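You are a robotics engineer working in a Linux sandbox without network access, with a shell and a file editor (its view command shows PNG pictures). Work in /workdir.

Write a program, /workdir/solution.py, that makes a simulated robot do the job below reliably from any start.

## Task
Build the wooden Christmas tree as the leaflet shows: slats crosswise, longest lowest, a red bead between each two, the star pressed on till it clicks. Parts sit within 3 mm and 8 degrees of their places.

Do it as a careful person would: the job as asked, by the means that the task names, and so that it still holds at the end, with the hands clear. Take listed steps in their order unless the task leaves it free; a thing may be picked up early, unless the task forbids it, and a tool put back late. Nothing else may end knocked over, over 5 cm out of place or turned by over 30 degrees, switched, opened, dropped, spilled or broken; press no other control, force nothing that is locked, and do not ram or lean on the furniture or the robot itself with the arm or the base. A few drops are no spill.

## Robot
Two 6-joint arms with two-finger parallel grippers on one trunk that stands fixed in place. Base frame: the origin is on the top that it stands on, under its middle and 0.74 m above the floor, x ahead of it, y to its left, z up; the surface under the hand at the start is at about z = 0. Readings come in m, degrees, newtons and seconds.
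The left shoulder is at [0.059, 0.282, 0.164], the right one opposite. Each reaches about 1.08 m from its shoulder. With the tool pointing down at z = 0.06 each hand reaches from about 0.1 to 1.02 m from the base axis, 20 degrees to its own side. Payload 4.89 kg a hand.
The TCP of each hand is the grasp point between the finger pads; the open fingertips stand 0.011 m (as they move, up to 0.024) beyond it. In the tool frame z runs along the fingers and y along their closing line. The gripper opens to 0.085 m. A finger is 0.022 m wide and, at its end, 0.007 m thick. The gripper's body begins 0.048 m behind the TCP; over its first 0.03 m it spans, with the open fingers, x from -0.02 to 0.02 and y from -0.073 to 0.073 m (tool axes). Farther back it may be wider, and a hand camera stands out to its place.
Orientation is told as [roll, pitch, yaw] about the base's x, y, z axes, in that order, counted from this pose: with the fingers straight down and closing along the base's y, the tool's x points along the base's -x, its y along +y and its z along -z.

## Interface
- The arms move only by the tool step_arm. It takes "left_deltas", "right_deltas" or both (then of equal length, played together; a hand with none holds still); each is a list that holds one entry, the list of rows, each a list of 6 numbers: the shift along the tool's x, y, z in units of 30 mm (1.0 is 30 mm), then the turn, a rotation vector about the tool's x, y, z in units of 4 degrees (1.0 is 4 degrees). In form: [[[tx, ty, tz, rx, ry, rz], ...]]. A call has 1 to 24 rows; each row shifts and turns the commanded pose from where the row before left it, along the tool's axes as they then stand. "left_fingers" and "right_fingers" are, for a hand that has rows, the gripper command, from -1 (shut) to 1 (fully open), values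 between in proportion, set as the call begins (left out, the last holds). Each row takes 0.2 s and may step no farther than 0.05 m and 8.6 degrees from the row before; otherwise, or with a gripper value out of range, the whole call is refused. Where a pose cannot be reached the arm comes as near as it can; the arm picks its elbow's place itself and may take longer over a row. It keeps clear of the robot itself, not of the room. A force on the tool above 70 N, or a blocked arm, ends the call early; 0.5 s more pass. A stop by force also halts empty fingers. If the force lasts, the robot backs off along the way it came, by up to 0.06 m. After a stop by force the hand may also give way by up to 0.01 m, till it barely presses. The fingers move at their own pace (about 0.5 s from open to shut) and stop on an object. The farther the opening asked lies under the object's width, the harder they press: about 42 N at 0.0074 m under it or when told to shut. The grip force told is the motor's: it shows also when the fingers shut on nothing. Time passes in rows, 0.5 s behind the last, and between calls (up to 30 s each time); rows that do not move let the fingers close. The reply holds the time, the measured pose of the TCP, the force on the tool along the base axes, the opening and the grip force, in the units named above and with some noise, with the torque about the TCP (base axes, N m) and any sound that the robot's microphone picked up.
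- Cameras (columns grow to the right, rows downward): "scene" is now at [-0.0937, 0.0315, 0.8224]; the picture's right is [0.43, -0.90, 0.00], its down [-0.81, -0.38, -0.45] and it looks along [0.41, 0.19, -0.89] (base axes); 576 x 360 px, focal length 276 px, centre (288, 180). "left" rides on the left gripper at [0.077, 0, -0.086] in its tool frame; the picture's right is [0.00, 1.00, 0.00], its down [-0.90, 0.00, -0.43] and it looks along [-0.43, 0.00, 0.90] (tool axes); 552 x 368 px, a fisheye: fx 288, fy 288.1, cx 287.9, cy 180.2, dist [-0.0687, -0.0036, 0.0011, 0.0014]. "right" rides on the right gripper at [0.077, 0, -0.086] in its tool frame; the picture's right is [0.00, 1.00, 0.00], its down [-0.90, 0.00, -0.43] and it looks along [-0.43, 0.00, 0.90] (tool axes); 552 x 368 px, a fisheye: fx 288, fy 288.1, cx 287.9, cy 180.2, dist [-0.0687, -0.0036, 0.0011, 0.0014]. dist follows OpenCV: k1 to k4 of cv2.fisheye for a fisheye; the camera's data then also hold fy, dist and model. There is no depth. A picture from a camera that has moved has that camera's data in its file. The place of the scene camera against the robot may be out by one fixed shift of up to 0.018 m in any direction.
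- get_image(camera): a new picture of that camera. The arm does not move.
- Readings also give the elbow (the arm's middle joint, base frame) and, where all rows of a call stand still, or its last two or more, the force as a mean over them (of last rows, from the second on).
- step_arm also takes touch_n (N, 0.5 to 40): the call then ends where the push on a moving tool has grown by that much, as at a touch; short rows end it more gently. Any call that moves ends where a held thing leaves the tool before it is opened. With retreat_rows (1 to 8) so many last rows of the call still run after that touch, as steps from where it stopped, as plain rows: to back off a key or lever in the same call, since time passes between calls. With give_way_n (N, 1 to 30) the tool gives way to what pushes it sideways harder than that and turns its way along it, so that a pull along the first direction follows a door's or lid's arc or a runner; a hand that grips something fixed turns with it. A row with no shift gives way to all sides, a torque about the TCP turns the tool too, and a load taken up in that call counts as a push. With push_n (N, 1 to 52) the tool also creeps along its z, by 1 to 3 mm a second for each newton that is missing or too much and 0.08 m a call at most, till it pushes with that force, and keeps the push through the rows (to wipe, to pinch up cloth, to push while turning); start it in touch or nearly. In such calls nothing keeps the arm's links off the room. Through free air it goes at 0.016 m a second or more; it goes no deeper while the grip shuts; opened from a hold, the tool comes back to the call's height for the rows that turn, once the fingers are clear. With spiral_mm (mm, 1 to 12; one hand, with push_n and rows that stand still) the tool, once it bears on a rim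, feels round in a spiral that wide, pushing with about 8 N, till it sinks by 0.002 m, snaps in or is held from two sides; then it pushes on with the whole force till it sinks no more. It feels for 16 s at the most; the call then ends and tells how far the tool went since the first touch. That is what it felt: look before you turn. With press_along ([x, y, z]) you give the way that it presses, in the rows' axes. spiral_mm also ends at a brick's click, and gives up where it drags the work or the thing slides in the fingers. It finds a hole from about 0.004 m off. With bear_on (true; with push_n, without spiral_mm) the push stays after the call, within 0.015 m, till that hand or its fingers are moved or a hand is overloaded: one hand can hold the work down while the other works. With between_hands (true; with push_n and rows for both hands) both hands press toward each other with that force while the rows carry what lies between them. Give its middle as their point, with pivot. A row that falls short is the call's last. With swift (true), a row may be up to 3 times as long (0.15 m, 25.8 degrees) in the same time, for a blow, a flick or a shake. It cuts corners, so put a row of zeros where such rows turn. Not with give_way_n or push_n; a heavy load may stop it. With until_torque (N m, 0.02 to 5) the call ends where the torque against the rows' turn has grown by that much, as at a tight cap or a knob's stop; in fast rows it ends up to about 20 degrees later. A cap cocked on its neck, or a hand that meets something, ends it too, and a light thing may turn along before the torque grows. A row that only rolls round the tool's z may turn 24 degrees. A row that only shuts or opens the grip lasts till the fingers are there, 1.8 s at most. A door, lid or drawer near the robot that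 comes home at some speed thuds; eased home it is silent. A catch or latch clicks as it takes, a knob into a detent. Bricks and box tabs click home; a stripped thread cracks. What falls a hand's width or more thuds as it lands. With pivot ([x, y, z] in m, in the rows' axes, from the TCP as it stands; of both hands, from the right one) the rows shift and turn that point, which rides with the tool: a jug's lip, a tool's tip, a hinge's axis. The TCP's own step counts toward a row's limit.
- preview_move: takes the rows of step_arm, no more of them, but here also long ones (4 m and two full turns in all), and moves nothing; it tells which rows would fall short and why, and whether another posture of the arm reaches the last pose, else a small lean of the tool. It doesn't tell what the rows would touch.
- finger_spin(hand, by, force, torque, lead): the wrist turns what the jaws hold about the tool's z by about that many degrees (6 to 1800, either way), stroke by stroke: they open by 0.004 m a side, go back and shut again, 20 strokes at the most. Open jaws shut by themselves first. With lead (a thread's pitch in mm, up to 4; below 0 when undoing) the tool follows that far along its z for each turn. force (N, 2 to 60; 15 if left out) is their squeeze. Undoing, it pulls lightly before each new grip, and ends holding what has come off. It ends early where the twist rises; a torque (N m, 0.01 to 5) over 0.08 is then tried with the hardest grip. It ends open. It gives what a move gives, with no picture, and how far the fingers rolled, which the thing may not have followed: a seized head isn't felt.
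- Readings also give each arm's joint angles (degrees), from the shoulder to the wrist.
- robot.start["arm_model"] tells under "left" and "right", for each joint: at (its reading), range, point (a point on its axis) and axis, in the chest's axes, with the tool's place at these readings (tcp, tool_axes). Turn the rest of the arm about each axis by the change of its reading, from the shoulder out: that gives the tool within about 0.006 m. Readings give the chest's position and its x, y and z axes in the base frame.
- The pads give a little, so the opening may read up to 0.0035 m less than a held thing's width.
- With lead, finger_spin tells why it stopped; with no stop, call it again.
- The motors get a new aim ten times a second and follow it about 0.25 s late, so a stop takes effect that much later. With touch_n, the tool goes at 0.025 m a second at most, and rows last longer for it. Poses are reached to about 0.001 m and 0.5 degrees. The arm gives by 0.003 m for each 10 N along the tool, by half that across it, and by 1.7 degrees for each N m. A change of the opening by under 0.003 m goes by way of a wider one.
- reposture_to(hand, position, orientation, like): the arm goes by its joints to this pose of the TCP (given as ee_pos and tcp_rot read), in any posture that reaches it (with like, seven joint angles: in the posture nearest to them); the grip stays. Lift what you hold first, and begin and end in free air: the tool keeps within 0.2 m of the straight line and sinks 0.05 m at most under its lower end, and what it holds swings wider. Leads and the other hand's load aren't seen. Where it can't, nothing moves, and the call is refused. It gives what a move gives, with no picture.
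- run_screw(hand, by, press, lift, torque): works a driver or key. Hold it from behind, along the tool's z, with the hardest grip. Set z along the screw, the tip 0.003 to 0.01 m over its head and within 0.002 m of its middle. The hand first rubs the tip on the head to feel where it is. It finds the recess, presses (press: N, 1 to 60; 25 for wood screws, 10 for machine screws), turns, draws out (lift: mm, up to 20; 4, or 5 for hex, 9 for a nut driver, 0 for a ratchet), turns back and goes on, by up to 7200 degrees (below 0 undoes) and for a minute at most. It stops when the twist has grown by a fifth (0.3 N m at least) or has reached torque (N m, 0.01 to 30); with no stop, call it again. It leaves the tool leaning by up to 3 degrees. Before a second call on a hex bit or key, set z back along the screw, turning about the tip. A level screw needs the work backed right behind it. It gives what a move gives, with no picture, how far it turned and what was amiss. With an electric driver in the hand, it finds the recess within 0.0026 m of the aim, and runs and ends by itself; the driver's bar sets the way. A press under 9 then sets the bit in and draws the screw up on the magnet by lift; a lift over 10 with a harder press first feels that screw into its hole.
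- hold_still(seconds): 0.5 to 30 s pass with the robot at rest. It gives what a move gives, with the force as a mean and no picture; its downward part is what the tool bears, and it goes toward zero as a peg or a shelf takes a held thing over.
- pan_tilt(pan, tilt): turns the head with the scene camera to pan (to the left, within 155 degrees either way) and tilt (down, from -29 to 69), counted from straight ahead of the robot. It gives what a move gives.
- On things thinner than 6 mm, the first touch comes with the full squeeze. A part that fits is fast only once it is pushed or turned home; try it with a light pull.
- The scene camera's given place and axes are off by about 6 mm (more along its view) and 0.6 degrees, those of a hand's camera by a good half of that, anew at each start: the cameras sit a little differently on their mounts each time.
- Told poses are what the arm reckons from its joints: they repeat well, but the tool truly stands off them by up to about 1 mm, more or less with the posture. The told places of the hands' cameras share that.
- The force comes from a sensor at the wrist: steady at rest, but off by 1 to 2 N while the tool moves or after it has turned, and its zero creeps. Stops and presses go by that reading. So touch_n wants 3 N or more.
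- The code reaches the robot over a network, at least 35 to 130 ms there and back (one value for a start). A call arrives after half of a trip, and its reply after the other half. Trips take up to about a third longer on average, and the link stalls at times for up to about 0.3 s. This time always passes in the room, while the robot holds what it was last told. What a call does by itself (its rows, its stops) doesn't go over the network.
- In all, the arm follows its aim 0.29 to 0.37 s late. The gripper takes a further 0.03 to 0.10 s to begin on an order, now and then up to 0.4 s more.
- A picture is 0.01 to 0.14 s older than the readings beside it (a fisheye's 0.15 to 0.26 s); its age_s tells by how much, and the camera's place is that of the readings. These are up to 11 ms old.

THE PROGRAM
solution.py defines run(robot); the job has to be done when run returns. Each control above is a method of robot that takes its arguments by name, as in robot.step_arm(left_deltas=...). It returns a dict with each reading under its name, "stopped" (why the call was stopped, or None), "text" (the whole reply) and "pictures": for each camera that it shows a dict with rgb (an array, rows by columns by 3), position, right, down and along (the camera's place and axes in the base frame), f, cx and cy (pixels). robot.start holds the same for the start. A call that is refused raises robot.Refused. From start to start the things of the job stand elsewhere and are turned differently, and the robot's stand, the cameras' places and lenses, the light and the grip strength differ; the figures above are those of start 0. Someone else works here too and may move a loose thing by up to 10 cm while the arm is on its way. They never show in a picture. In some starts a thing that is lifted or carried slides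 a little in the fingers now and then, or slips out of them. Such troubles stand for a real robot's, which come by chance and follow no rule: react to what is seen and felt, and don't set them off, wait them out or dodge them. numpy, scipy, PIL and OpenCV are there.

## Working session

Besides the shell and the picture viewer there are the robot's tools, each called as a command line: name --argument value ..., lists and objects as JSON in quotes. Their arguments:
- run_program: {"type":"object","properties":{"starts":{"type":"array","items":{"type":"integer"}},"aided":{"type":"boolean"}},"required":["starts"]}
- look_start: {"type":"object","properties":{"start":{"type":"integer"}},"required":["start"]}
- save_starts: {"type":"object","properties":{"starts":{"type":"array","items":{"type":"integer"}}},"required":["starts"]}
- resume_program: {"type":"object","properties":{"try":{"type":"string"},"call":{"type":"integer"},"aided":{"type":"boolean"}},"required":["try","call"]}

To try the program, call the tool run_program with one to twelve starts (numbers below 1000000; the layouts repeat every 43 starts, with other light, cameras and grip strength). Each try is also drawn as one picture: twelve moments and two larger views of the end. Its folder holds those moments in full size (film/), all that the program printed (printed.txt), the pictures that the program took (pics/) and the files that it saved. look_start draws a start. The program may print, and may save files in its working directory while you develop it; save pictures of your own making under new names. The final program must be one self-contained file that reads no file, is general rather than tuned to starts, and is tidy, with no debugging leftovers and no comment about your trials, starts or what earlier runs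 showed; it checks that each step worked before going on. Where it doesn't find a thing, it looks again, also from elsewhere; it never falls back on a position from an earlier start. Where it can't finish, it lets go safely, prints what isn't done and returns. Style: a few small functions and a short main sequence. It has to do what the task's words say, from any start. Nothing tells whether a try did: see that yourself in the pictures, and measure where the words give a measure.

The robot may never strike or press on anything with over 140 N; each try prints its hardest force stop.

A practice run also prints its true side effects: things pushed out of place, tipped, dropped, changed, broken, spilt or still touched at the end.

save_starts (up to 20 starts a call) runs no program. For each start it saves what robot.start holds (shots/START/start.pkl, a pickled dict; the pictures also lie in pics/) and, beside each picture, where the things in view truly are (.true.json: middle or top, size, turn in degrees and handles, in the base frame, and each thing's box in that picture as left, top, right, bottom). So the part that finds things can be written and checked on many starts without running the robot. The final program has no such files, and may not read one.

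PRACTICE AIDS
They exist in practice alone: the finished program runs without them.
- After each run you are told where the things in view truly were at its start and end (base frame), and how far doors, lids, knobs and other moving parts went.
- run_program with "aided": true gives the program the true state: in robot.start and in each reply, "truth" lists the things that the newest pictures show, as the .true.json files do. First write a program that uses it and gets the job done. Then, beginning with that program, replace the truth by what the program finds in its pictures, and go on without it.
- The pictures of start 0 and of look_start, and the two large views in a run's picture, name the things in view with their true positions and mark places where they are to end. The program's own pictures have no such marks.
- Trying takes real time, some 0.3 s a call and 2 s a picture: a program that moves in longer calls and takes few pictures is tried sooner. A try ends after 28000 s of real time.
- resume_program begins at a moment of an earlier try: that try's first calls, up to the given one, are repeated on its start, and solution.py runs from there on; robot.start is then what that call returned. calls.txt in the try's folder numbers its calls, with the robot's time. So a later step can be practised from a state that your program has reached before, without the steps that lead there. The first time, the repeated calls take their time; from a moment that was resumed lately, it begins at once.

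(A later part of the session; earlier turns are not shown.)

run_program --starts '[0,3,5,8,9,10,13,15,17,18,19,7]' --aided true

```text
start 0: the program ran to its end; ended at 1200 s after 440 calls; force stops 0; side effects: none; picture: runs/012_start0/film.png
truly, at the start (base frame, m): log tree stand middle [0.129, 0.213, 0.114], turned 176.0 degrees; longest green slat middle [0.391, 0.533, 0.007], turned -101.0 degrees; red spacer bead middle [0.274, 0.226, 0.011], turned -11.0 degrees; long green slat middle [0.194, 0.46, 0.007], turned -62.0 degrees; red spacer bead middle [0.287, 0.141, 0.011], turned -88.0 degrees; middle green slat middle [0.313, 0.454, 0.007], turned -90.0 degrees; red spacer bead middle [0.347, 0.15, 0.011], turned -91.0 degrees; short green slat middle [0.402, 0.04, 0.007], turned -85.0 degrees; red spacer bead middle [0.296, 0.04, 0.011], turned 139.0 degrees; shortest green slat middle [0.403, -0.094, 0.007], turned -153.0 degrees; gold star middle [0.301, -0.126, 0.04], turned -78.0 degrees; slat tree leaflet middle [0.591, 0.551, 0.133], turned -92.0 degrees
truly, at the end (base frame, m): log tree stand middle [0.131, 0.212, 0.114], turned 174.0 degrees; longest green slat middle [0.132, 0.212, 0.073], turned -6.0 degrees; red spacer bead middle [0.151, 0.264, 0.059], turned 93.0 degrees; long green slat middle [0.131, 0.212, 0.106], turned -99.0 degrees; middle green slat middle [0.132, 0.212, 0.14], turned -7.0 degrees; short green slat middle [0.131, 0.212, 0.174], turned 84.0 degrees; shortest green slat middle [0.403, -0.094, 0.007], turned -153.0 degrees; gold star middle [0.301, -0.126, 0.04], turned -78.0 degrees
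Setback: the bead slipped out of the fingers.
Setback: the middle slat slipped out of the fingers.
Setback: the bead slipped out of the fingers.
Setback: the short slat slipped out of the fingers.
Setback: the bead slipped out of the fingers.
Setback: the bead is not to be seen.
Setback: the bead is not to be seen.
Setback: the bead is not to be seen.
Setback: the bead is not to be seen.
Setback: the bead is not to be seen.
Setback: the bead is not to be seen.
Not on the tree: bead, shortest slat, star.

start 3: the program ran to its end; ended at 1804 s after 659 calls; force stops 0; side effects: none; picture: runs/012_start3/film.png
truly, at the start (base frame, m): log tree stand middle [0.396, 0.156, 0.114], turned -102.0 degrees; longest green slat middle [0.467, 0.406, 0.007], turned -94.0 degrees; red spacer bead middle [0.289, -0.013, 0.011], turned -72.0 degrees; long green slat middle [0.178, 0.343, 0.007], turned 92.0 degrees; red spacer bead middle [0.414, -0.031, 0.011], turned -95.0 degrees; middle green slat middle [0.35, 0.404, 0.007], turned 72.0 degrees; red spacer bead middle [0.358, -0.009, 0.011], turned -88.0 degrees; short green slat middle [0.517, -0.031, 0.007], turned 103.0 degrees; red spacer bead middle [0.352, -0.067, 0.011], turned -100.0 degrees; shortest green slat middle [0.338, -0.261, 0.007], turned 177.0 degrees; gold star middle [0.254, -0.188, 0.04], turned -136.0 degrees; slat tree leaflet middle [0.619, 0.385, 0.133], turned -94.0 degrees
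truly, at the end (base frame, m): log tree stand middle [0.394, 0.156, 0.114], turned -100.0 degrees; longest green slat middle [0.394, 0.156, 0.073], turned 170.0 degrees; red spacer bead middle [0.394, 0.156, 0.089], turned -30.0 degrees; long green slat middle [0.393, 0.156, 0.106], turned -100.0 degrees; red spacer bead middle [0.393, 0.156, 0.191], turned -13.0 degrees; middle green slat middle [0.394, 0.157, 0.14], turned 171.0 degrees; red spacer bead middle [0.394, 0.157, 0.157], turned -82.0 degrees; short green slat middle [0.394, 0.157, 0.174], turned 80.0 degrees; red spacer bead middle [0.394, 0.156, 0.123], turned -80.0 degrees; shortest green slat middle [0.393, 0.156, 0.208], turned 170.0 degrees; gold star middle [0.251, -0.139, 0.026], turned -173.0 degrees
Setback: the bead slipped out of the fingers.
Setback: the long slat slipped out of the fingers.
Setback: the middle slat is not to be seen.
Setback: the middle slat slipped out of the fingers.
Setback: the bead slipped out of the fingers.
Setback: the bead slipped out of the fingers.
Setback: the shortest slat slipped out of the fingers.
Setback: the star slipped out of the fingers.
Setback: the star is not to be seen.
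Setback: the star is not to be seen.
Setback: the star is not to be seen.
Setback: the star is not to be seen.
Setback: the star is not to be seen.
Setback: the star is not to be seen.
Not on the tree: star.

start 5: the program ran to its end; ended at 1060 s after 444 calls; force stops 0; side effects: none; picture: runs/012_start5/film.png
truly, at the start (base frame, m): log tree stand middle [0.329, 0.126, 0.114], turned 7.0 degrees; longest green slat middle [0.47, 0.355, 0.007], turned -87.0 degrees; red spacer bead middle [0.186, 0.072, 0.011], turned -100.0 degrees; long green slat middle [0.213, 0.347, 0.007], turned -52.0 degrees; red spacer bead middle [0.331, -0.125, 0.011], turned -99.0 degrees; middle green slat middle [0.37, 0.399, 0.007], turned 108.0 degrees; red spacer bead middle [0.425, -0.025, 0.011], turned -102.0 degrees; short green slat middle [0.498, 0.017, 0.007], turned -108.0 degrees; red spacer bead middle [0.359, -0.035, 0.011], turned 72.0 degrees; shortest green slat middle [0.51, -0.176, 0.007], turned 22.0 degrees; gold star middle [0.219, -0.079, 0.04], turned -119.0 degrees; slat tree leaflet middle [0.625, 0.391, 0.133], turned -84.0 degrees
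truly, at the end (base frame, m): log tree stand middle [0.328, 0.122, 0.114], turned 6.0 degrees; longest green slat middle [0.328, 0.122, 0.073], turned -83.0 degrees; long green slat middle [0.328, 0.122, 0.106], turned -173.0 degrees; red spacer bead middle [0.328, 0.122, 0.157], turned 164.0 degrees; middle green slat middle [0.327, 0.122, 0.14], turned 96.0 degrees; short green slat middle [0.328, 0.122, 0.174], turned -173.0 degrees; red spacer bead middle [0.327, 0.122, 0.191], turned -75.0 degrees; shortest green slat middle [0.328, 0.122, 0.208], turned 96.0 degrees; gold star middle [0.328, 0.122, 0.256], turned -84.0 degrees
Setback: the longest slat slipped out of the fingers.
Setback: the long slat did not go on the post.
Setback: the bead slipped out of the fingers.
Setback: the bead slipped out of the fingers.
Setback: the bead slipped out of the fingers.
Setback: the shortest slat slipped out of the fingers.
Setback: the star slipped out of the fingers.
The tree is built and the star has clicked on.

start 8: the program ran to its end; ended at 586 s after 198 calls; force stops 0; side effects: none; picture: runs/012_start8/film.png
truly, at the start (base frame, m): log tree stand middle [0.338, 0.075, 0.114], turned -91.0 degrees; longest green slat middle [0.394, 0.306, 0.007], turned -89.0 degrees; red spacer bead middle [0.177, -0.028, 0.011], turned 98.0 degrees; long green slat middle [0.111, 0.251, 0.007], turned -69.0 degrees; red spacer bead middle [0.137, -0.094, 0.011], turned -80.0 degrees; middle green slat middle [0.253, 0.298, 0.007], turned 61.0 degrees; red spacer bead middle [0.285, -0.054, 0.011], turned -127.0 degrees; short green slat middle [0.507, -0.033, 0.007], turned -65.0 degrees; red spacer bead middle [0.358, -0.094, 0.011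], turned -167.0 degrees; shortest green slat middle [0.477, -0.186, 0.007], turned -69.0 degrees; gold star middle [0.148, -0.167, 0.04], turned -94.0 degrees; slat tree leaflet middle [0.562, 0.266, 0.133], turned -93.0 degrees
truly, at the end (base frame, m): log tree stand middle [0.338, 0.075, 0.114], turned -91.0 degrees; longest green slat middle [0.385, 0.229, 0.032], turned -115.0 degrees; red spacer bead middle [0.177, -0.028, 0.011], turned 98.0 degrees; long green slat middle [0.111, 0.251, 0.007], turned -69.0 degrees; red spacer bead middle [0.137, -0.094, 0.011], turned -80.0 degrees; middle green slat middle [0.253, 0.298, 0.007], turned 61.0 degrees; red spacer bead middle [0.285, -0.054, 0.011], turned -127.0 degrees; short green slat middle [0.507, -0.033, 0.007], turned -65.0 degrees; red spacer bead middle [0.358, -0.094, 0.011], turned -167.0 degrees; shortest green slat middle [0.477, -0.186, 0.007], turned -69.0 degrees; gold star middle [0.148, -0.167, 0.04], turned -94.0 degrees
Setback: the longest slat slipped out of the fingers.
Setback: the longest slat is not where it was.
Setback: the longest slat is not where it was.
Setback: the longest slat is not where it was.
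Setback: the longest slat is not where it was.
Not on the tree: longest slat, bead, long slat, bead, middle slat, bead, short slat, bead, shortest slat, star.

start 9: the program ran to its end; ended at 332 s after 126 calls; force stops 0; side effects: none; picture: runs/012_start9/film.png
truly, at the start (base frame, m): log tree stand middle [0.387, 0.12, 0.114], turned -4.0 degrees; longest green slat middle [0.451, 0.385, 0.007], turned -94.0 degrees; red spacer bead middle [0.233, 0.014, 0.011], turned -67.0 degrees; long green slat middle [0.204, 0.283, 0.007], turned -75.0 degrees; red spacer bead middle [0.228, -0.097, 0.011], turned 30.0 degrees; middle green slat middle [0.35, 0.346, 0.007], turned -82.0 degrees; red spacer bead middle [0.376, -0.003, 0.011], turned -82.0 degrees; short green slat middle [0.458, -0.077, 0.007], turned -88.0 degrees; red spacer bead middle [0.32, -0.025, 0.011], turned -21.0 degrees; shortest green slat middle [0.55, -0.196, 0.007], turned -53.0 degrees; gold star middle [0.331, -0.218, 0.04], turned -58.0 degrees; slat tree leaflet middle [0.637, 0.365, 0.133], turned -89.0 degrees
truly, at the end (base frame, m): log tree stand middle [0.387, 0.12, 0.114], turned -4.0 degrees; longest green slat middle [0.455, 0.302, 0.029], turned -116.0 degrees; red spacer bead middle [0.233, 0.014, 0.011], turned -67.0 degrees; long green slat middle [0.204, 0.283, 0.007], turned -75.0 degrees; red spacer bead middle [0.228, -0.097, 0.011], turned 30.0 degrees; middle green slat middle [0.35, 0.346, 0.007], turned -82.0 degrees; red spacer bead middle [0.376, -0.003, 0.011], turned -82.0 degrees; short green slat middle [0.458, -0.077, 0.007], turned -88.0 degrees; red spacer bead middle [0.32, -0.025, 0.011], turned -21.0 degrees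; shortest green slat middle [0.55, -0.196, 0.007], turned -53.0 degrees; gold star middle [0.331, -0.218, 0.04], turned -58.0 degrees
Setback: the longest slat slipped out of the fingers.
Setback: the longest slat is not where it was.
Setback: the longest slat is not where it was.
Not on the tree: longest slat, bead, long slat, bead, middle slat, bead, short slat, bead, shortest slat, star.

start 10: the program ran to its end; ended at 1422 s after 504 calls; force stops 0; side effects: none; picture: runs/012_start10/film.png
truly, at the start (base frame, m): log tree stand middle [0.313, 0.128, 0.114], turned 106.0 degrees; longest green slat middle [0.436, 0.4, 0.007], turned -96.0 degrees; red spacer bead middle [0.159, 0.058, 0.011], turned -88.0 degrees; long green slat middle [0.228, 0.381, 0.007], turned -103.0 degrees; red spacer bead middle [0.302, -0.085, 0.011], turned -92.0 degrees; middle green slat middle [0.325, 0.448, 0.007], turned -86.0 degrees; red spacer bead middle [0.475, 0.017, 0.011], turned -78.0 degrees; short green slat middle [0.588, 0.041, 0.007], turned -71.0 degrees; red spacer bead middle [0.395, -0.023, 0.011], turned -115.0 degrees; shortest green slat middle [0.56, -0.112, 0.007], turned 121.0 degrees; gold star middle [0.314, -0.168, 0.04], turned -91.0 degrees; slat tree leaflet middle [0.637, 0.381, 0.133], turned -87.0 degrees
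truly, at the end (base frame, m): log tree stand middle [0.312, 0.128, 0.114], turned 106.0 degrees; longest green slat middle [0.311, 0.128, 0.073], turned -164.0 degrees; long green slat middle [0.311, 0.128, 0.106], turned -74.0 degrees; red spacer bead middle [0.311, 0.128, 0.123], turned -83.0 degrees; middle green slat middle [0.312, 0.127, 0.14], turned 16.0 degrees; red spacer bead middle [0.359, 0.092, 0.055], turned -49.0 degrees; short green slat middle [0.588, 0.041, 0.007], turned -71.0 degrees; red spacer bead middle [0.344, 0.058, 0.123], turned -109.0 degrees; shortest green slat middle [0.56, -0.112, 0.007], turned 121.0 degrees; gold star middle [0.314, -0.168, 0.04], turned -91.0 degrees
Setback: the bead slipped out of the fingers.
Setback: the bead slipped out of the fingers.
Setback: the middle slat slipped out of the fingers.
Setback: the bead is not to be seen.
Setback: the bead is not to be seen.
Setback: the bead is not to be seen.
Setback: the bead is not to be seen.
Setback: the bead is not to be seen.
Setback: the bead is not to be seen.
Setback: the bead is not to be seen.
Not on the tree: bead, short slat, bead, shortest slat, star.

start 13: the program ran to its end; ended at 717 s after 238 calls; force stops 0; side effects: none; picture: runs/012_start13/film.png
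truly, at the start (base frame, m): log tree stand middle [0.278, 0.271, 0.114], turned 119.0 degrees; longest green slat middle [0.446, 0.457, 0.007], turned -88.0 degrees; red spacer bead middle [0.197, 0.116, 0.011], turned 152.0 degrees; long green slat middle [0.271, 0.503, 0.007], turned -96.0 degrees; red spacer bead middle [0.259, 0.059, 0.011], turned -91.0 degrees; middle green slat middle [0.37, 0.545, 0.007], turned 80.0 degrees; red spacer bead middle [0.353, 0.089, 0.011], turned -89.0 degrees; short green slat middle [0.566, 0.108, 0.007], turned -72.0 degrees; red spacer bead middle [0.341, 0.0, 0.011], turned -29.0 degrees; shortest green slat middle [0.455, -0.184, 0.007], turned -116.0 degrees; gold star middle [0.422, -0.039, 0.04], turned -92.0 degrees; slat tree leaflet middle [0.636, 0.454, 0.133], turned -95.0 degrees
truly, at the end (base frame, m): log tree stand middle [0.278, 0.271, 0.114], turned 119.0 degrees; longest green slat middle [0.335, 0.296, 0.051], turned -71.0 degrees; red spacer bead middle [0.197, 0.116, 0.011], turned 152.0 degrees; long green slat middle [0.271, 0.503, 0.007], turned -96.0 degrees; red spacer bead middle [0.259, 0.059, 0.011], turned -91.0 degrees; middle green slat middle [0.37, 0.545, 0.007], turned 80.0 degrees; red spacer bead middle [0.353, 0.089, 0.011], turned -89.0 degrees; short green slat middle [0.566, 0.108, 0.007], turned -72.0 degrees; red spacer bead middle [0.341, 0.0, 0.011], turned -29.0 degrees; shortest green slat middle [0.455, -0.184, 0.007], turned -116.0 degrees; gold star middle [0.422, -0.039, 0.04], turned -92.0 degrees
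Setback: the longest slat slipped out of the fingers.
Setback: the longest slat is not to be seen.
Setback: the longest slat is not to be seen.
Setback: the longest slat is not to be seen.
Setback: the longest slat is not to be seen.
Setback: the longest slat is not to be seen.
Setback: the longest slat is not to be seen.
Not on the tree: longest slat, bead, long slat, bead, middle slat, bead, short slat, bead, shortest slat, star.

start 15: the program ran to its end; ended at 870 s after 305 calls; force stops 0; side effects: none; picture: runs/012_start15/film.png
truly, at the start (base frame, m): log tree stand middle [0.255, 0.168, 0.114], turned 163.0 degrees; longest green slat middle [0.44, 0.512, 0.007], turned 90.0 degrees; red spacer bead middle [0.294, -0.021, 0.011], turned -66.0 degrees; long green slat middle [0.24, 0.416, 0.007], turned -74.0 degrees; red spacer bead middle [0.205, -0.072, 0.011], turned -121.0 degrees; middle green slat middle [0.338, 0.409, 0.007], turned -91.0 degrees; red spacer bead middle [0.385, -0.032, 0.011], turned -80.0 degrees; short green slat middle [0.548, 0.012, 0.007], turned -82.0 degrees; red spacer bead middle [0.475, -0.041, 0.011], turned 134.0 degrees; shortest green slat middle [0.538, -0.251, 0.007], turned -131.0 degrees; gold star middle [0.288, -0.193, 0.04], turned -77.0 degrees; slat tree leaflet middle [0.614, 0.472, 0.133], turned -88.0 degrees
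truly, at the end (base frame, m): log tree stand middle [0.255, 0.168, 0.114], turned 163.0 degrees; longest green slat middle [0.255, 0.168, 0.073], turned 73.0 degrees; red spacer bead middle [0.294, -0.021, 0.011], turned -66.0 degrees; long green slat middle [0.195, 0.287, 0.034], turned -69.0 degrees; red spacer bead middle [0.255, 0.168, 0.09], turned -82.0 degrees; middle green slat middle [0.338, 0.409, 0.007], turned -91.0 degrees; red spacer bead middle [0.385, -0.032, 0.011], turned -80.0 degrees; short green slat middle [0.548, 0.012, 0.007], turned -82.0 degrees; red spacer bead middle [0.451, -0.007, 0.011], turned 146.0 degrees; shortest green slat middle [0.538, -0.251, 0.007], turned -131.0 degrees; gold star middle [0.288, -0.193, 0.04], turned -77.0 degrees
Setback: the bead slipped out of the fingers.
Setback: the long slat slipped out of the fingers.
Setback: the left arm was stopped on its way.
Setback: the long slat is not to be seen.
Setback: the long slat is not to be seen.
Setback: the long slat is not to be seen.
Setback: the long slat is not to be seen.
Setback: the long slat is not to be seen.
Setback: the long slat is not to be seen.
Not on the tree: long slat, bead, middle slat, bead, short slat, bead, shortest slat, star.

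start 17: the program ran to its end; ended at 443 s after 162 calls; force stops 0; side effects: none; picture: runs/012_start17/film.png
truly, at the start (base frame, m): log tree stand middle [0.398, 0.075, 0.114], turned 93.0 degrees; longest green slat middle [0.452, 0.333, 0.007], turned -91.0 degrees; red spacer bead middle [0.197, -0.051, 0.011], turned -96.0 degrees; long green slat middle [0.161, 0.269, 0.007], turned -127.0 degrees; red spacer bead middle [0.179, -0.131, 0.011], turned -91.0 degrees; middle green slat middle [0.318, 0.321, 0.007], turned 121.0 degrees; red spacer bead middle [0.26, -0.045, 0.011], turned -129.0 degrees; short green slat middle [0.579, -0.154, 0.007], turned -100.0 degrees; red spacer bead middle [0.344, -0.193, 0.011], turned -79.0 degrees; shortest green slat middle [0.551, -0.358, 0.007], turned 65.0 degrees; gold star middle [0.424, -0.159, 0.04], turned -126.0 degrees; slat tree leaflet middle [0.613, 0.34, 0.133], turned -88.0 degrees
truly, at the end (base frame, m): log tree stand middle [0.398, 0.075, 0.114], turned 93.0 degrees; longest green slat middle [0.448, 0.232, 0.031], turned -98.0 degrees; red spacer bead middle [0.197, -0.051, 0.011], turned -96.0 degrees; long green slat middle [0.161, 0.269, 0.007], turned -127.0 degrees; red spacer bead middle [0.179, -0.131, 0.011], turned -91.0 degrees; middle green slat middle [0.318, 0.321, 0.007], turned 121.0 degrees; red spacer bead middle [0.26, -0.045, 0.011], turned -129.0 degrees; short green slat middle [0.579, -0.154, 0.007], turned -100.0 degrees; red spacer bead middle [0.344, -0.193, 0.011], turned -79.0 degrees; shortest green slat middle [0.551, -0.358, 0.007], turned 65.0 degrees; gold star middle [0.424, -0.159, 0.04], turned -126.0 degrees
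Setback: the longest slat slipped out of the fingers.
Setback: the longest slat is not where it was.
Setback: the longest slat is not where it was.
Setback: the longest slat is not where it was.
Setback: the longest slat is not where it was.
Setback: the longest slat is not where it was.
Setback: the longest slat is not where it was.
Not on the tree: longest slat, bead, long slat, bead, middle slat, bead, short slat, bead, shortest slat, star.

start 18: the program ran to its end; ended at 1124 s after 462 calls; force stops 0; side effects: none; picture: runs/012_start18/film.png
truly, at the start (base frame, m): log tree stand middle [0.311, 0.137, 0.114], turned -53.0 degrees; longest green slat middle [0.444, 0.408, 0.007], turned -90.0 degrees; red spacer bead middle [0.286, -0.012, 0.011], turned -97.0 degrees; long green slat middle [0.249, 0.388, 0.007], turned -106.0 degrees; red spacer bead middle [0.282, -0.105, 0.011], turned -127.0 degrees; middle green slat middle [0.332, 0.41, 0.007], turned -92.0 degrees; red spacer bead middle [0.41, -0.043, 0.011], turned -104.0 degrees; short green slat middle [0.525, -0.048, 0.007], turned 101.0 degrees; red spacer bead middle [0.431, -0.1, 0.011], turned -78.0 degrees; shortest green slat middle [0.427, -0.181, 0.007], turned 7.0 degrees; gold star middle [0.298, -0.185, 0.04], turned -66.0 degrees; slat tree leaflet middle [0.579, 0.371, 0.133], turned -89.0 degrees
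truly, at the end (base frame, m): log tree stand middle [0.308, 0.134, 0.114], turned -56.0 degrees; longest green slat middle [0.308, 0.134, 0.073], turned -147.0 degrees; long green slat middle [0.308, 0.135, 0.106], turned -57.0 degrees; middle green slat middle [0.308, 0.134, 0.14], turned -146.0 degrees; short green slat middle [0.308, 0.134, 0.174], turned 124.0 degrees; shortest green slat middle [0.307, 0.135, 0.208], turned 34.0 degrees; gold star middle [0.308, 0.134, 0.256], turned 33.0 degrees
Setback: the long slat slipped out of the fingers.
Setback: the long slat slipped out of the fingers.
Setback: the bead slipped out of the fingers.
Setback: the short slat slipped out of the fingers.
Setback: the short slat slipped out of the fingers.
Setback: the bead slipped out of the fingers.
Setback: the shortest slat slipped out of the fingers.
Setback: the star slipped out of the fingers.
The tree is built and the star has clicked on.

start 19: the program ran to its end; ended at 1026 s after 370 calls; force stops 0; side effects: none; picture: runs/012_start19/film.png
truly, at the start (base frame, m): log tree stand middle [0.389, 0.077, 0.114], turned -94.0 degrees; longest green slat middle [0.45, 0.333, 0.007], turned -88.0 degrees; red spacer bead middle [0.18, 0.055, 0.011], turned -37.0 degrees; long green slat middle [0.278, 0.384, 0.007], turned -82.0 degrees; red spacer bead middle [0.248, 0.002, 0.011], turned -115.0 degrees; middle green slat middle [0.377, 0.316, 0.007], turned 85.0 degrees; red spacer bead middle [0.361, -0.056, 0.011], turned -82.0 degrees; short green slat middle [0.466, -0.158, 0.007], turned -90.0 degrees; red spacer bead middle [0.407, -0.155, 0.011], turned 64.0 degrees; shortest green slat middle [0.449, -0.313, 0.007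], turned 167.0 degrees; gold star middle [0.218, -0.236, 0.04], turned -87.0 degrees; slat tree leaflet middle [0.596, 0.309, 0.133], turned -89.0 degrees
truly, at the end (base frame, m): log tree stand middle [0.389, 0.077, 0.114], turned -94.0 degrees; longest green slat middle [0.388, 0.077, 0.073], turned 179.0 degrees; red spacer bead middle [0.388, 0.077, 0.09], turned -56.0 degrees; long green slat middle [0.388, 0.307, 0.02], turned -148.0 degrees; red spacer bead middle [0.248, 0.002, 0.011], turned -115.0 degrees; middle green slat middle [0.377, 0.317, 0.007], turned 85.0 degrees; red spacer bead middle [0.361, -0.056, 0.011], turned -82.0 degrees; short green slat middle [0.466, -0.158, 0.007], turned -90.0 degrees; red spacer bead middle [0.407, -0.155, 0.011], turned 64.0 degrees; shortest green slat middle [0.449, -0.313, 0.007], turned 167.0 degrees; gold star middle [0.218, -0.236, 0.04], turned -87.0 degrees
Setback: the longest slat slipped out of the fingers.
Setback: the longest slat slipped out of the fingers.
Setback: the long slat slipped out of the fingers.
Setback: the long slat is not to be seen.
Setback: the long slat is not to be seen.
Setback: the long slat is not to be seen.
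Setback: the long slat is not to be seen.
Setback: the long slat is not to be seen.
Setback: the long slat is not to be seen.
Not on the tree: long slat, bead, middle slat, bead, short slat, bead, shortest slat, star.

start 7: the program ran to its end; ended at 1826 s after 646 calls; force stops 0; side effects: none; picture: runs/012_start7/film.png
truly, at the start (base frame, m): log tree stand middle [0.26, 0.157, 0.114], turned -87.0 degrees; longest green slat middle [0.424, 0.434, 0.007], turned -92.0 degrees; red spacer bead middle [0.299, 0.012, 0.011], turned -54.0 degrees; long green slat middle [0.243, 0.394, 0.007], turned 75.0 degrees; red spacer bead middle [0.199, -0.072, 0.011], turned 57.0 degrees; middle green slat middle [0.351, 0.364, 0.007], turned -98.0 degrees; red spacer bead middle [0.375, 0.005, 0.011], turned -84.0 degrees; short green slat middle [0.575, 0.013, 0.007], turned -57.0 degrees; red spacer bead middle [0.265, -0.06, 0.011], turned -65.0 degrees; shortest green slat middle [0.454, -0.125, 0.007], turned -106.0 degrees; gold star middle [0.349, -0.157, 0.04], turned -107.0 degrees; slat tree leaflet middle [0.594, 0.417, 0.133], turned -92.0 degrees
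truly, at the end (base frame, m): log tree stand middle [0.259, 0.158, 0.114], turned -87.0 degrees; longest green slat middle [0.259, 0.157, 0.073], turned -178.0 degrees; long green slat middle [0.259, 0.157, 0.106], turned -87.0 degrees; red spacer bead middle [0.259, 0.108, 0.055], turned 111.0 degrees; middle green slat middle [0.259, 0.157, 0.14], turned -177.0 degrees; short green slat middle [0.259, 0.158, 0.174], turned -87.0 degrees; red spacer bead middle [0.258, 0.157, 0.123], turned -35.0 degrees; shortest green slat middle [0.454, -0.125, 0.007], turned -106.0 degrees; gold star middle [0.349, -0.157, 0.04], turned -107.0 degrees
Setback: something was in the way to the longest slat.
Setback: the longest slat slipped out of the fingers.
Setback: the bead slipped out of the fingers.
Setback: the long slat slipped out of the fingers.
Setback: the bead slipped out of the fingers.
Setback: the bead slipped out of the fingers.
Setback: the bead is not to be seen.
Setback: the bead is not to be seen.
Setback: the bead is not to be seen.
Setback: the bead is not to be seen.
Setback: the bead is not to be seen.
Setback: the bead is not to be seen.
Setback: the bead is not to be seen.
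Not on the tree: bead, shortest slat, star.
```

```bash
cd /workdir && wc -l src/*.py dev/*.py && cat dev/build.sh && ls runs | tail -30
```

```text
    92 src/a_geometry.py
   122 src/b_shapes.py
   156 src/c_vision.py
   167 src/d_reach.py
   319 src/e_plan.py
    83 src/f_arm.py
   142 src/g_find.py
   289 src/h_work.py
    81 dev/aided1.py
    33 dev/cam.py
    17 dev/collect.py
    14 dev/dbg.py
    21 dev/drop.py
     9 dev/ed.py
    36 dev/kin.py
    35 dev/lib0.py
    31 dev/load.py
    27 dev/m1.py
    17 dev/m2.py
    30 dev/m3.py
    16 dev/m4.py
    14 dev/m5.py
    16 dev/p1.py
     7 dev/p2.py
    16 dev/p3.py
    14 dev/p4.py
     8 dev/p5.py
    12 dev/p6.py
    31 dev/p7.py
    10 dev/p8.py
     8 dev/show.py
    76 dev/spy.py
    18 dev/t1.py
    28 dev/t2.py
    12 dev/t3.py
    31 dev/t4.py
    16 dev/t5.py
    19 dev/t6.py
    14 dev/t7.py
    14 dev/tab.py
    12 dev/tile.py
    14 dev/why.py
    17 dev/world.py
    12 dev/x_wreath.py
  2156 total
#!/bin/bash
cd /workdir; if [ "$1" = final ]; then cat src/[a-y]_*.py > solution.py; else cat src/[a-y]_*.py dev/spy.py "$@" > solution.py; fi; python -m py_compile solution.py && rm -rf __pycache__
009_start15
009_start16
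009_start18
009_start2
009_start4
009_start6
009_start7
010_start0
011_start0
011_start11
011_start13
011_start16
011_start17
011_start19
011_start3
011_start4
011_start8
011_start9
012_start0
012_start10
012_start13
012_start15
012_start17
012_start18
012_start19
012_start3
012_start5
012_start7
012_start8
012_start9
```

```bash
cd /workdir && cat src/a_geometry.py src/b_shapes.py src/c_vision.py
```

```text
"""Builds the wooden slat tree: slats and beads threaded on the post, the star clicked on.

Poses are 4x4 matrices in the base frame; lengths are in metres and angles in degrees.
"""
import collections
import contextlib
import copy
import functools
import itertools

import cv2
import numpy as np
from scipy.spatial import ConvexHull
from scipy.spatial.transform import Rotation

UP = np.array([0.0, 0.0, 1.0])


class Trouble(Exception):
    """A step did not work out."""


# ---------------------------------------------------------------- poses

def frame(at=(0, 0, 0), yaw=0.0, pitch=0.0, roll=0.0):
    pose = np.eye(4)
    pose[:3, :3] = Rotation.from_euler("xyz", [roll, pitch, yaw], degrees=True).as_matrix()
    pose[:3, 3] = at
    return pose


DOWN = frame(pitch=180)


def tool_pose(at, heading=0.0, tilt=0.0):
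    """The camera is behind the fingers, which lean forward by tilt from straight down."""
    return frame(at, heading, -tilt) @ DOWN


def twist(step):
    """The pose for a shift and a rotation vector (degrees)."""
    pose = np.eye(4)
    pose[:3, :3] = Rotation.from_rotvec(step[3:], degrees=True).as_matrix()
    pose[:3, 3] = step[:3]
    return pose


def between(first, second):
    """The shift and rotation vector from one pose to another, in the axes of the first."""
    change = inverse(first) @ second
    return np.r_[change[:3, 3], Rotation.from_matrix(change[:3, :3]).as_rotvec(degrees=True)]


def inverse(pose):
    return np.linalg.inv(pose)


def apply(pose, points):
    return np.asarray(points) @ pose[:3, :3].T + pose[:3, 3]


def shifted(pose, by):
    return frame(by) @ pose


def raised(pose, by):
    return shifted(pose, by * UP)


def apart(first, second):
    return np.linalg.norm(first[:3, 3] - second[:3, 3])


def yaw_of(pose):
    return np.degrees(np.arctan2(pose[1, 0], pose[0, 0]))


def line(first, second, step=0.015, turn=5.0):
    """Poses on the straight way from first (left out) to second."""
    change = between(first, second)
    count = int(max(np.linalg.norm(change[:3]) / step, np.linalg.norm(change[3:]) / turn)) + 1
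    return [first @ twist(change * (k + 1) / count) for k in range(count)]


def dot(first, second):
    return (first * second).sum(-1, keepdims=True)


def unit(vectors):
    return vectors / (np.linalg.norm(vectors, axis=-1, keepdims=True) + 1e-12)


# ---------------------------------------------------------------- shapes of the things

class Solid:
    """A convex piece of one colour."""

    def __init__(self, colour, corners):
        self.colour = colour
        self.corners = np.array(corners, float)
        hull = ConvexHull(self.corners)
        self.planes = np.unique(hull.equations.round(7), axis=0)
        self.edges = {tuple(sorted(set(hull.simplices[i]) & set(hull.simplices[j])))
                      for i, near in enumerate(hull.neighbors) for j in near
                      if hull.equations[i, :3] @ hull.equations[j, :3] < 0.9999}
        self._marks = None

    def marks(self):
        """Points along the edges, and the edges' directions there."""
        if self._marks is None:
            points, tangents = [], []
            for first, second in (self.corners[list(edge)] for edge in sorted(self.edges)):
                length = np.linalg.norm(second - first)
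                count = int(np.clip(length / 0.0015, 1, 40))
                points += [first + (second - first) * (k + 0.5) / count for k in range(count)]
                tangents += [(second - first) / length] * count
            self._marks = np.array(points), np.array(tangents)
        return self._marks

    def distance_along(self, origin, rays):
        """How far each ray goes till it enters the piece; infinite where it misses."""
        slope = rays @ self.planes[:, :3].T + 1e-15
        crossing = -(self.planes[:, :3] @ origin + self.planes[:, 3]) / slope
        enter = np.where(slope < 0, crossing, 0).max(1)
        leave = np.where(slope > 0, crossing, np.inf).min(1)
        return np.where(enter < leave, enter, np.inf)


def moved(shape, pose):
    return [Solid(solid.colour, apply(pose, solid.corners)) for solid in shape]


def corners(xs, ys, zs):
    return list(itertools.product(xs, ys, zs))


def ring(radius, z, sides=32):
    angles = np.arange(sides) * 2 * np.pi / sides
    return [(radius * np.cos(a), radius * np.sin(a), z) for a in angles]


def square(half, z):
    return corners((-half, half), (-half, half), (z,))


SLAT_LENGTHS = (0.24, 0.2, 0.165, 0.13, 0.095)
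SLAT_WIDTH, SLAT_HEIGHT = 0.036, 0.013
BEAD_WIDTH, BEAD_HEIGHT = 0.033, 0.021
STAR_THICKNESS, STAR_HEIGHT, STAR_RADIUS = 0.012, 0.08, 0.034
LOG_RADIUS, LOG_TOP, COLLAR_TOP, POST_TOP, PEG_TOP = 0.078, 0.04, 0.066, 0.216, 0.228
POST_HALF = 0.006
LEAFLET_WIDTH, LEAFLET_LENGTH, LEAFLET_LEAN = 0.42, 0.305, 30.0


def slat_shape(length):
    """A green body with a pointed white tip at each end; the origin is in the middle of the hole."""
    ys, zs = (-SLAT_WIDTH / 2, SLAT_WIDTH / 2), (-SLAT_HEIGHT / 2, SLAT_HEIGHT / 2)
    half = length / 2
    body = Solid("green", corners((0.024 - half, half - 0.024), ys, zs))
    return [body] + [Solid("white", corners((end * (half - 0.024), end * (half - 0.016)), ys, zs)
                           + corners((end * half,), (0,), zs)) for end in (-1, 1)]


def bead_shape():
    return [Solid("red", ring(BEAD_WIDTH / 2, -BEAD_HEIGHT / 2) + ring(BEAD_WIDTH / 2, BEAD_HEIGHT / 2))]


def star_shape():
    """Five points in the x-z plane on a round socket; the origin is at half its height."""
    def spoke(radius, angle):
        angle = np.radians(angle)
        return corners((radius * np.sin(angle),), (-STAR_THICKNESS / 2, STAR_THICKNESS / 2),
                       (STAR_HEIGHT / 2 - STAR_RADIUS + radius * np.cos(angle),))
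    points = [Solid("gold", spoke(0, 0) + spoke(0.016, a - 36) + spoke(0.016, a + 36) + spoke(STAR_RADIUS, a))
              for a in range(0, 360, 72)]
    return points + [Solid("gold", ring(0.014, -0.04) + ring(0.014, -0.027) + ring(0.006, -0.018)),
                     Solid("gold", ring(0.006, -0.018, 12) + ring(0.006, -0.006, 12))]


def stand_shape():
    """The log slice with its collar, square post and round peg; the origin is on the table."""
    return [Solid("bark", ring(LOG_RADIUS + 0.002, 0) + ring(LOG_RADIUS + 0.002, LOG_TOP - 0.0004)),
            Solid("log", ring(LOG_RADIUS, LOG_TOP - 0.0001, 96) + ring(LOG_RADIUS, LOG_TOP, 96)),
            Solid("bark", ring(0.014, LOG_TOP, 16) + ring(0.014, COLLAR_TOP, 16)),
            Solid("post", square(POST_HALF, COLLAR_TOP) + square(POST_HALF, 0.14)),
            Solid("post", square(POST_HALF, 0.14) + square(POST_HALF, 0.185)),
            Solid("post", square(POST_HALF, 0.185) + square(POST_HALF, POST_TOP - 0.004) + square(0.0045, POST_TOP)),
            Solid("post", ring(0.003, POST_TOP, 16) + ring(0.003, PEG_TOP - 0.003, 16) + ring(0.002, PEG_TOP, 16))]


WIDEST_GAP = 0.085
PAD_OUTLINE = [(0.011, -0.0375), (0.011, -0.005), (0.0106, -0.0031), (0.0095, -0.0015), (0.0079, -0.0004), (0.006, 0)]


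def finger_reach(gap):
    """How far the fingertips stand beyond the TCP; the fingers swing on links as they shut."""
    return np.sqrt(0.0571 ** 2 - (gap / 2 - 0.005) ** 2) - 0.0324


@functools.lru_cache(None)
def hand_shape(gap):
    """The parts of the gripper that its own camera sees, in the tool frame."""
    tip, half = finger_reach(gap), gap / 2
    shape = [Solid("hand", corners((-0.021, 0.021), (-0.035, 0.035), (-0.09, -0.044)))]
    for side in (-1, 1):
        shape.append(Solid("pad", [(end * x, side * y, tip + z) for x, z in PAD_OUTLINE
                                   for end in (-1, 1) for y in (half, half + 0.0068)]))
        shape.append(Solid("hand", corners((-0.012, 0.012), (side * (half + 0.0065), side * (half + 0.014)),
                                           (tip - 0.04, tip - 0.001))))
        links = [(half - 0.002, tip - 0.036), (half + 0.032, tip - 0.036), (0.072, -0.09), (0.005, -0.075)]
        shape.append(Solid("hand", [(x, side * y, z) for x in (-0.017, 0.017) for y, z in links]))
    return shape


# ---------------------------------------------------------------- seeing

def ramp(value, low, high):
    return np.clip((value - low) / (high - low), 0, 1)


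def likeness(colour, rgb):
    """How much pixels look like a colour, from 0 to 1. The bare table is (1, 1, 1)."""
    r, g, b = np.moveaxis(rgb + 0.03, -1, 0)
    if colour == "green":
        return ramp(g / np.maximum(r, b), 1.06, 1.26)
    if colour == "red":
        return ramp(r / g, 1.1, 1.24) * ramp(r * b / g ** 2, 1.07, 1.21)
    if colour == "gold":
        return ramp(g / b, 1.14, 1.38) * ramp(r / g, 0.8, 0.9) * ramp(r / g, 2.0, 1.7)
    if colour == "post":
        return ramp(r / b, 1.35, 1.6) * ramp(r / g, 1.75, 1.5) * ramp(r / g, 1.1, 1.2) * ramp(g / b, 2.2, 1.8)
    if colour == "log":
        return ramp(r / b, 1.08, 1.18) * ramp(r / g, 1.22, 1.14) * ramp(g, 0.35, 0.6)
    return ramp(g, 0.95, 0.45)


class View:
    """One picture of a hand camera; near has the shapes and poses of what rides along in front of it."""

    def __init__(self, picture, camera, near, white):
        self.camera, self.near, self.distortion = camera, near, picture["dist"]
        self.focal, self.centre = np.array([picture["f"], picture["fy"]]), np.array([picture["cx"], picture["cy"]]) - 0.5
        self.rgb = (cv2.GaussianBlur(picture["rgb"].astype(np.float32), (0, 0), 0.6) / white).astype(np.float32)
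        self.lit = cv2.erode(np.uint8(self.off_axis(np.stack(np.indices(self.rgb.shape[:2])[::-1], -1)) < 0.93),
                             np.ones((5, 5)), borderValue=0)

    def off_axis(self, pixels):
        return np.linalg.norm(self.centred(pixels), axis=-1)

    def centred(self, pixels):
        return (pixels - self.centre) / self.focal

    def bend(self, angle):
        return 1 + sum(k * angle ** (2 * n + 2) for n, k in enumerate(self.distortion))

    def project(self, points):
        local = apply(inverse(self.camera), points)
        angle = np.arctan2(np.linalg.norm(local[..., :2], axis=-1), local[..., 2])[..., None]
        flat = unit(local[..., :2]) * angle * self.bend(np.minimum(angle, 1.5))
        return flat * self.focal + self.centre

    def rays(self, pixels):
        radius = angle = self.off_axis(pixels)[..., None]
        for _ in range(5):
            angle = radius / self.bend(angle)
        return np.concatenate([unit(self.centred(pixels)) * np.sin(angle), np.cos(angle)], -1) @ self.camera[:3, :3].T

    def on_level(self, pixels, z):
        rays, origin = self.rays(pixels), self.camera[:3, 3]
        return origin + rays * ((z - origin[2]) / np.minimum(rays[..., 2], -1e-3))[..., None]

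    def sample(self, image, pixels):
        pixels = np.float32(pixels)
        return cv2.remap(image, pixels[..., 0], pixels[..., 1], cv2.INTER_LINEAR)

    def shows(self, pixels):
        return self.sample(self.lit, pixels[None])[0] > 0 if len(pixels) else np.zeros(0, bool)

    def cover(self, scene):
        """A mask of the pixels that these things fill."""
        mask = np.zeros_like(self.lit)
        for shape, pose in scene:
            for solid in shape:
                pixels = self.project(apply(pose, solid.marks()[0]))
                cv2.fillConvexPoly(mask, cv2.convexHull(np.int32(pixels * 8)), 1, shift=3)
        return mask

    def votes(self, colour, around):
        """For each pixel up to 1 for the colour, down to -1 for another, and 0 where something is in the way."""
        hidden = cv2.dilate(self.cover([*self.near, *around]), np.ones((5, 5)))
        return np.float32((2 * cv2.dilate(likeness(colour, self.rgb), np.ones((3, 3))) - 1) * self.lit * (1 - hidden))

    def first_hit(self, rays, scene):
        """For each ray, the colour that it meets first and the number of that thing in the scene."""
        nearest, owner = np.full(len(rays), np.inf), np.full(len(rays), -1)
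        colour = np.full(len(rays), "", "U5")
        for number, (shape, pose) in enumerate(scene):
            origin, local = apply(inverse(pose), self.camera[:3, 3]), rays @ pose[:3, :3]
            for solid in shape:
                distance = solid.distance_along(origin, local)
                closer = distance < nearest
                nearest[closer], colour[closer], owner[closer] = distance[closer], solid.colour, number
        return colour, owner

    def outline(self, shape, pose, colour, around):
        """The shape's edge points that should show as a border of the colour, and their outward normals."""
        marks = [solid.marks() for solid in shape if solid.colour == colour]
        points, tangents = (np.vstack(column) for column in zip(*marks))
        keep = self.shows(self.project(apply(pose, points)))
        points, tangents = points[keep], tangents[keep]
        place = apply(pose, points)
        sight = place - self.camera[:3, 3]
        aside = 2e-5 * unit(np.cross(sight, tangents @ pose[:3, :3].T))
        scene = [(shape, pose), *self.near, *around]
        (left, left_of), (right, right_of) = (self.first_hit(unit(sight + k * aside), scene) for k in (1, -1))
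        on_left = (left == colour) & (left_of == 0) & (right != colour)
        on_right = (right == colour) & (right_of == 0) & (left != colour)
        keep = (on_left | on_right) & ~np.isin(np.where(on_left, right, left), ("hand", "pad"))
        along = unit(self.project(place + 1e-4 * tangents @ pose[:3, :3].T) - self.project(place))
        normals = along[:, ::-1] * (1, -1)
        outward = self.project(place + aside * np.where(on_left, -1, 1)[:, None]) - self.project(place)
        return points[keep], (normals * np.sign((normals * outward).sum(1))[:, None])[keep]

    def border(self, pixels, normals, colour, reach):
        """How far along each normal the colour really ends, in pixels; NaN where it is not seen to."""
        if not len(pixels):
            return np.zeros(0)
        steps = np.arange(-reach - 2.5, reach + 2.75, 0.5)
        probes = pixels[:, None] + steps[:, None] * normals[:, None]
        strip = self.sample(self.rgb, probes)
        like = likeness(colour, strip)
        slope = np.linalg.norm(strip[:, 2:] - strip[:, :-2], axis=-1)[:, 3:-3]
        drop = (like[:, :-8] - like[:, 8:]) * (self.sample(self.lit, probes)[:, 4:-4] > 0)
        before, here, after = slope[:, :-2], slope[:, 1:-1], slope[:, 2:]
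        steps, drop = steps[5:-5], drop[:, 1:-1]
        score = (here >= before) * (here > after) * (drop > 0.25) * drop * np.sqrt(here) / (1 + 2 * (steps / reach) ** 2)
        best = np.arange(len(pixels)), score.argmax(1)
        between_steps = 0.25 * (after - before)[best] / np.maximum((2 * here - before - after)[best], 1e-6)
        return np.where(score[best] > 0.04, steps[best[1]] + between_steps, np.nan)


def fit(shape, colours, pose, views, leeway, around=(), reaches=(12, 6, 3, 2), judge=np.min):
    """Moves a shape till its outline lies on the borders in the pictures.

    Leeway is how far it is likely to be off, along and about its own axes. Gives the pose and
    the share of the outline that was found, for the axis on which that is least.
    """
    leeway, colours = np.array(leeway, float), sorted({solid.colour for solid in shape} & set(colours))
    nudges = np.diag(leeway)[leeway > 0]
    state = np.zeros(len(nudges))

    def places(marks, trial):
        at = pose @ twist(trial @ nudges)
        return np.concatenate([dot(view.project(apply(at, points)), normals)[:, 0] for view, _, points, normals in marks])

    for reach in reaches:
        now = pose @ twist(state @ nudges)
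        marks = [(view, colour, *view.outline(shape, now, colour, around)) for view in views for colour in colours]
        expected = places(marks, state)
        seen = expected + np.concatenate([view.border(view.project(apply(now, points)), normals, colour, reach)
                                          for view, colour, points, normals in marks])
        if np.isfinite(seen).sum() < 8:
            return now, 0.0
        slopes = np.array([places(marks, state + step) - expected for step in 1e-3 * np.eye(len(state))]) * 1e3
        for _ in range(5):
            miss = np.nan_to_num(places(marks, state) - seen, nan=1e6)
            weighted = slopes * 0.2 / (1 + (miss / (0.3 * reach)) ** 2)
            state -= np.linalg.solve(weighted @ slopes.T + np.eye(len(state)), weighted @ miss + state)
    found = np.abs(slopes) @ (1 / (1 + (miss / 1.5) ** 2)) / (np.abs(slopes).sum(1) + 1e-9)
    return pose @ twist(state @ nudges), judge(found)
```

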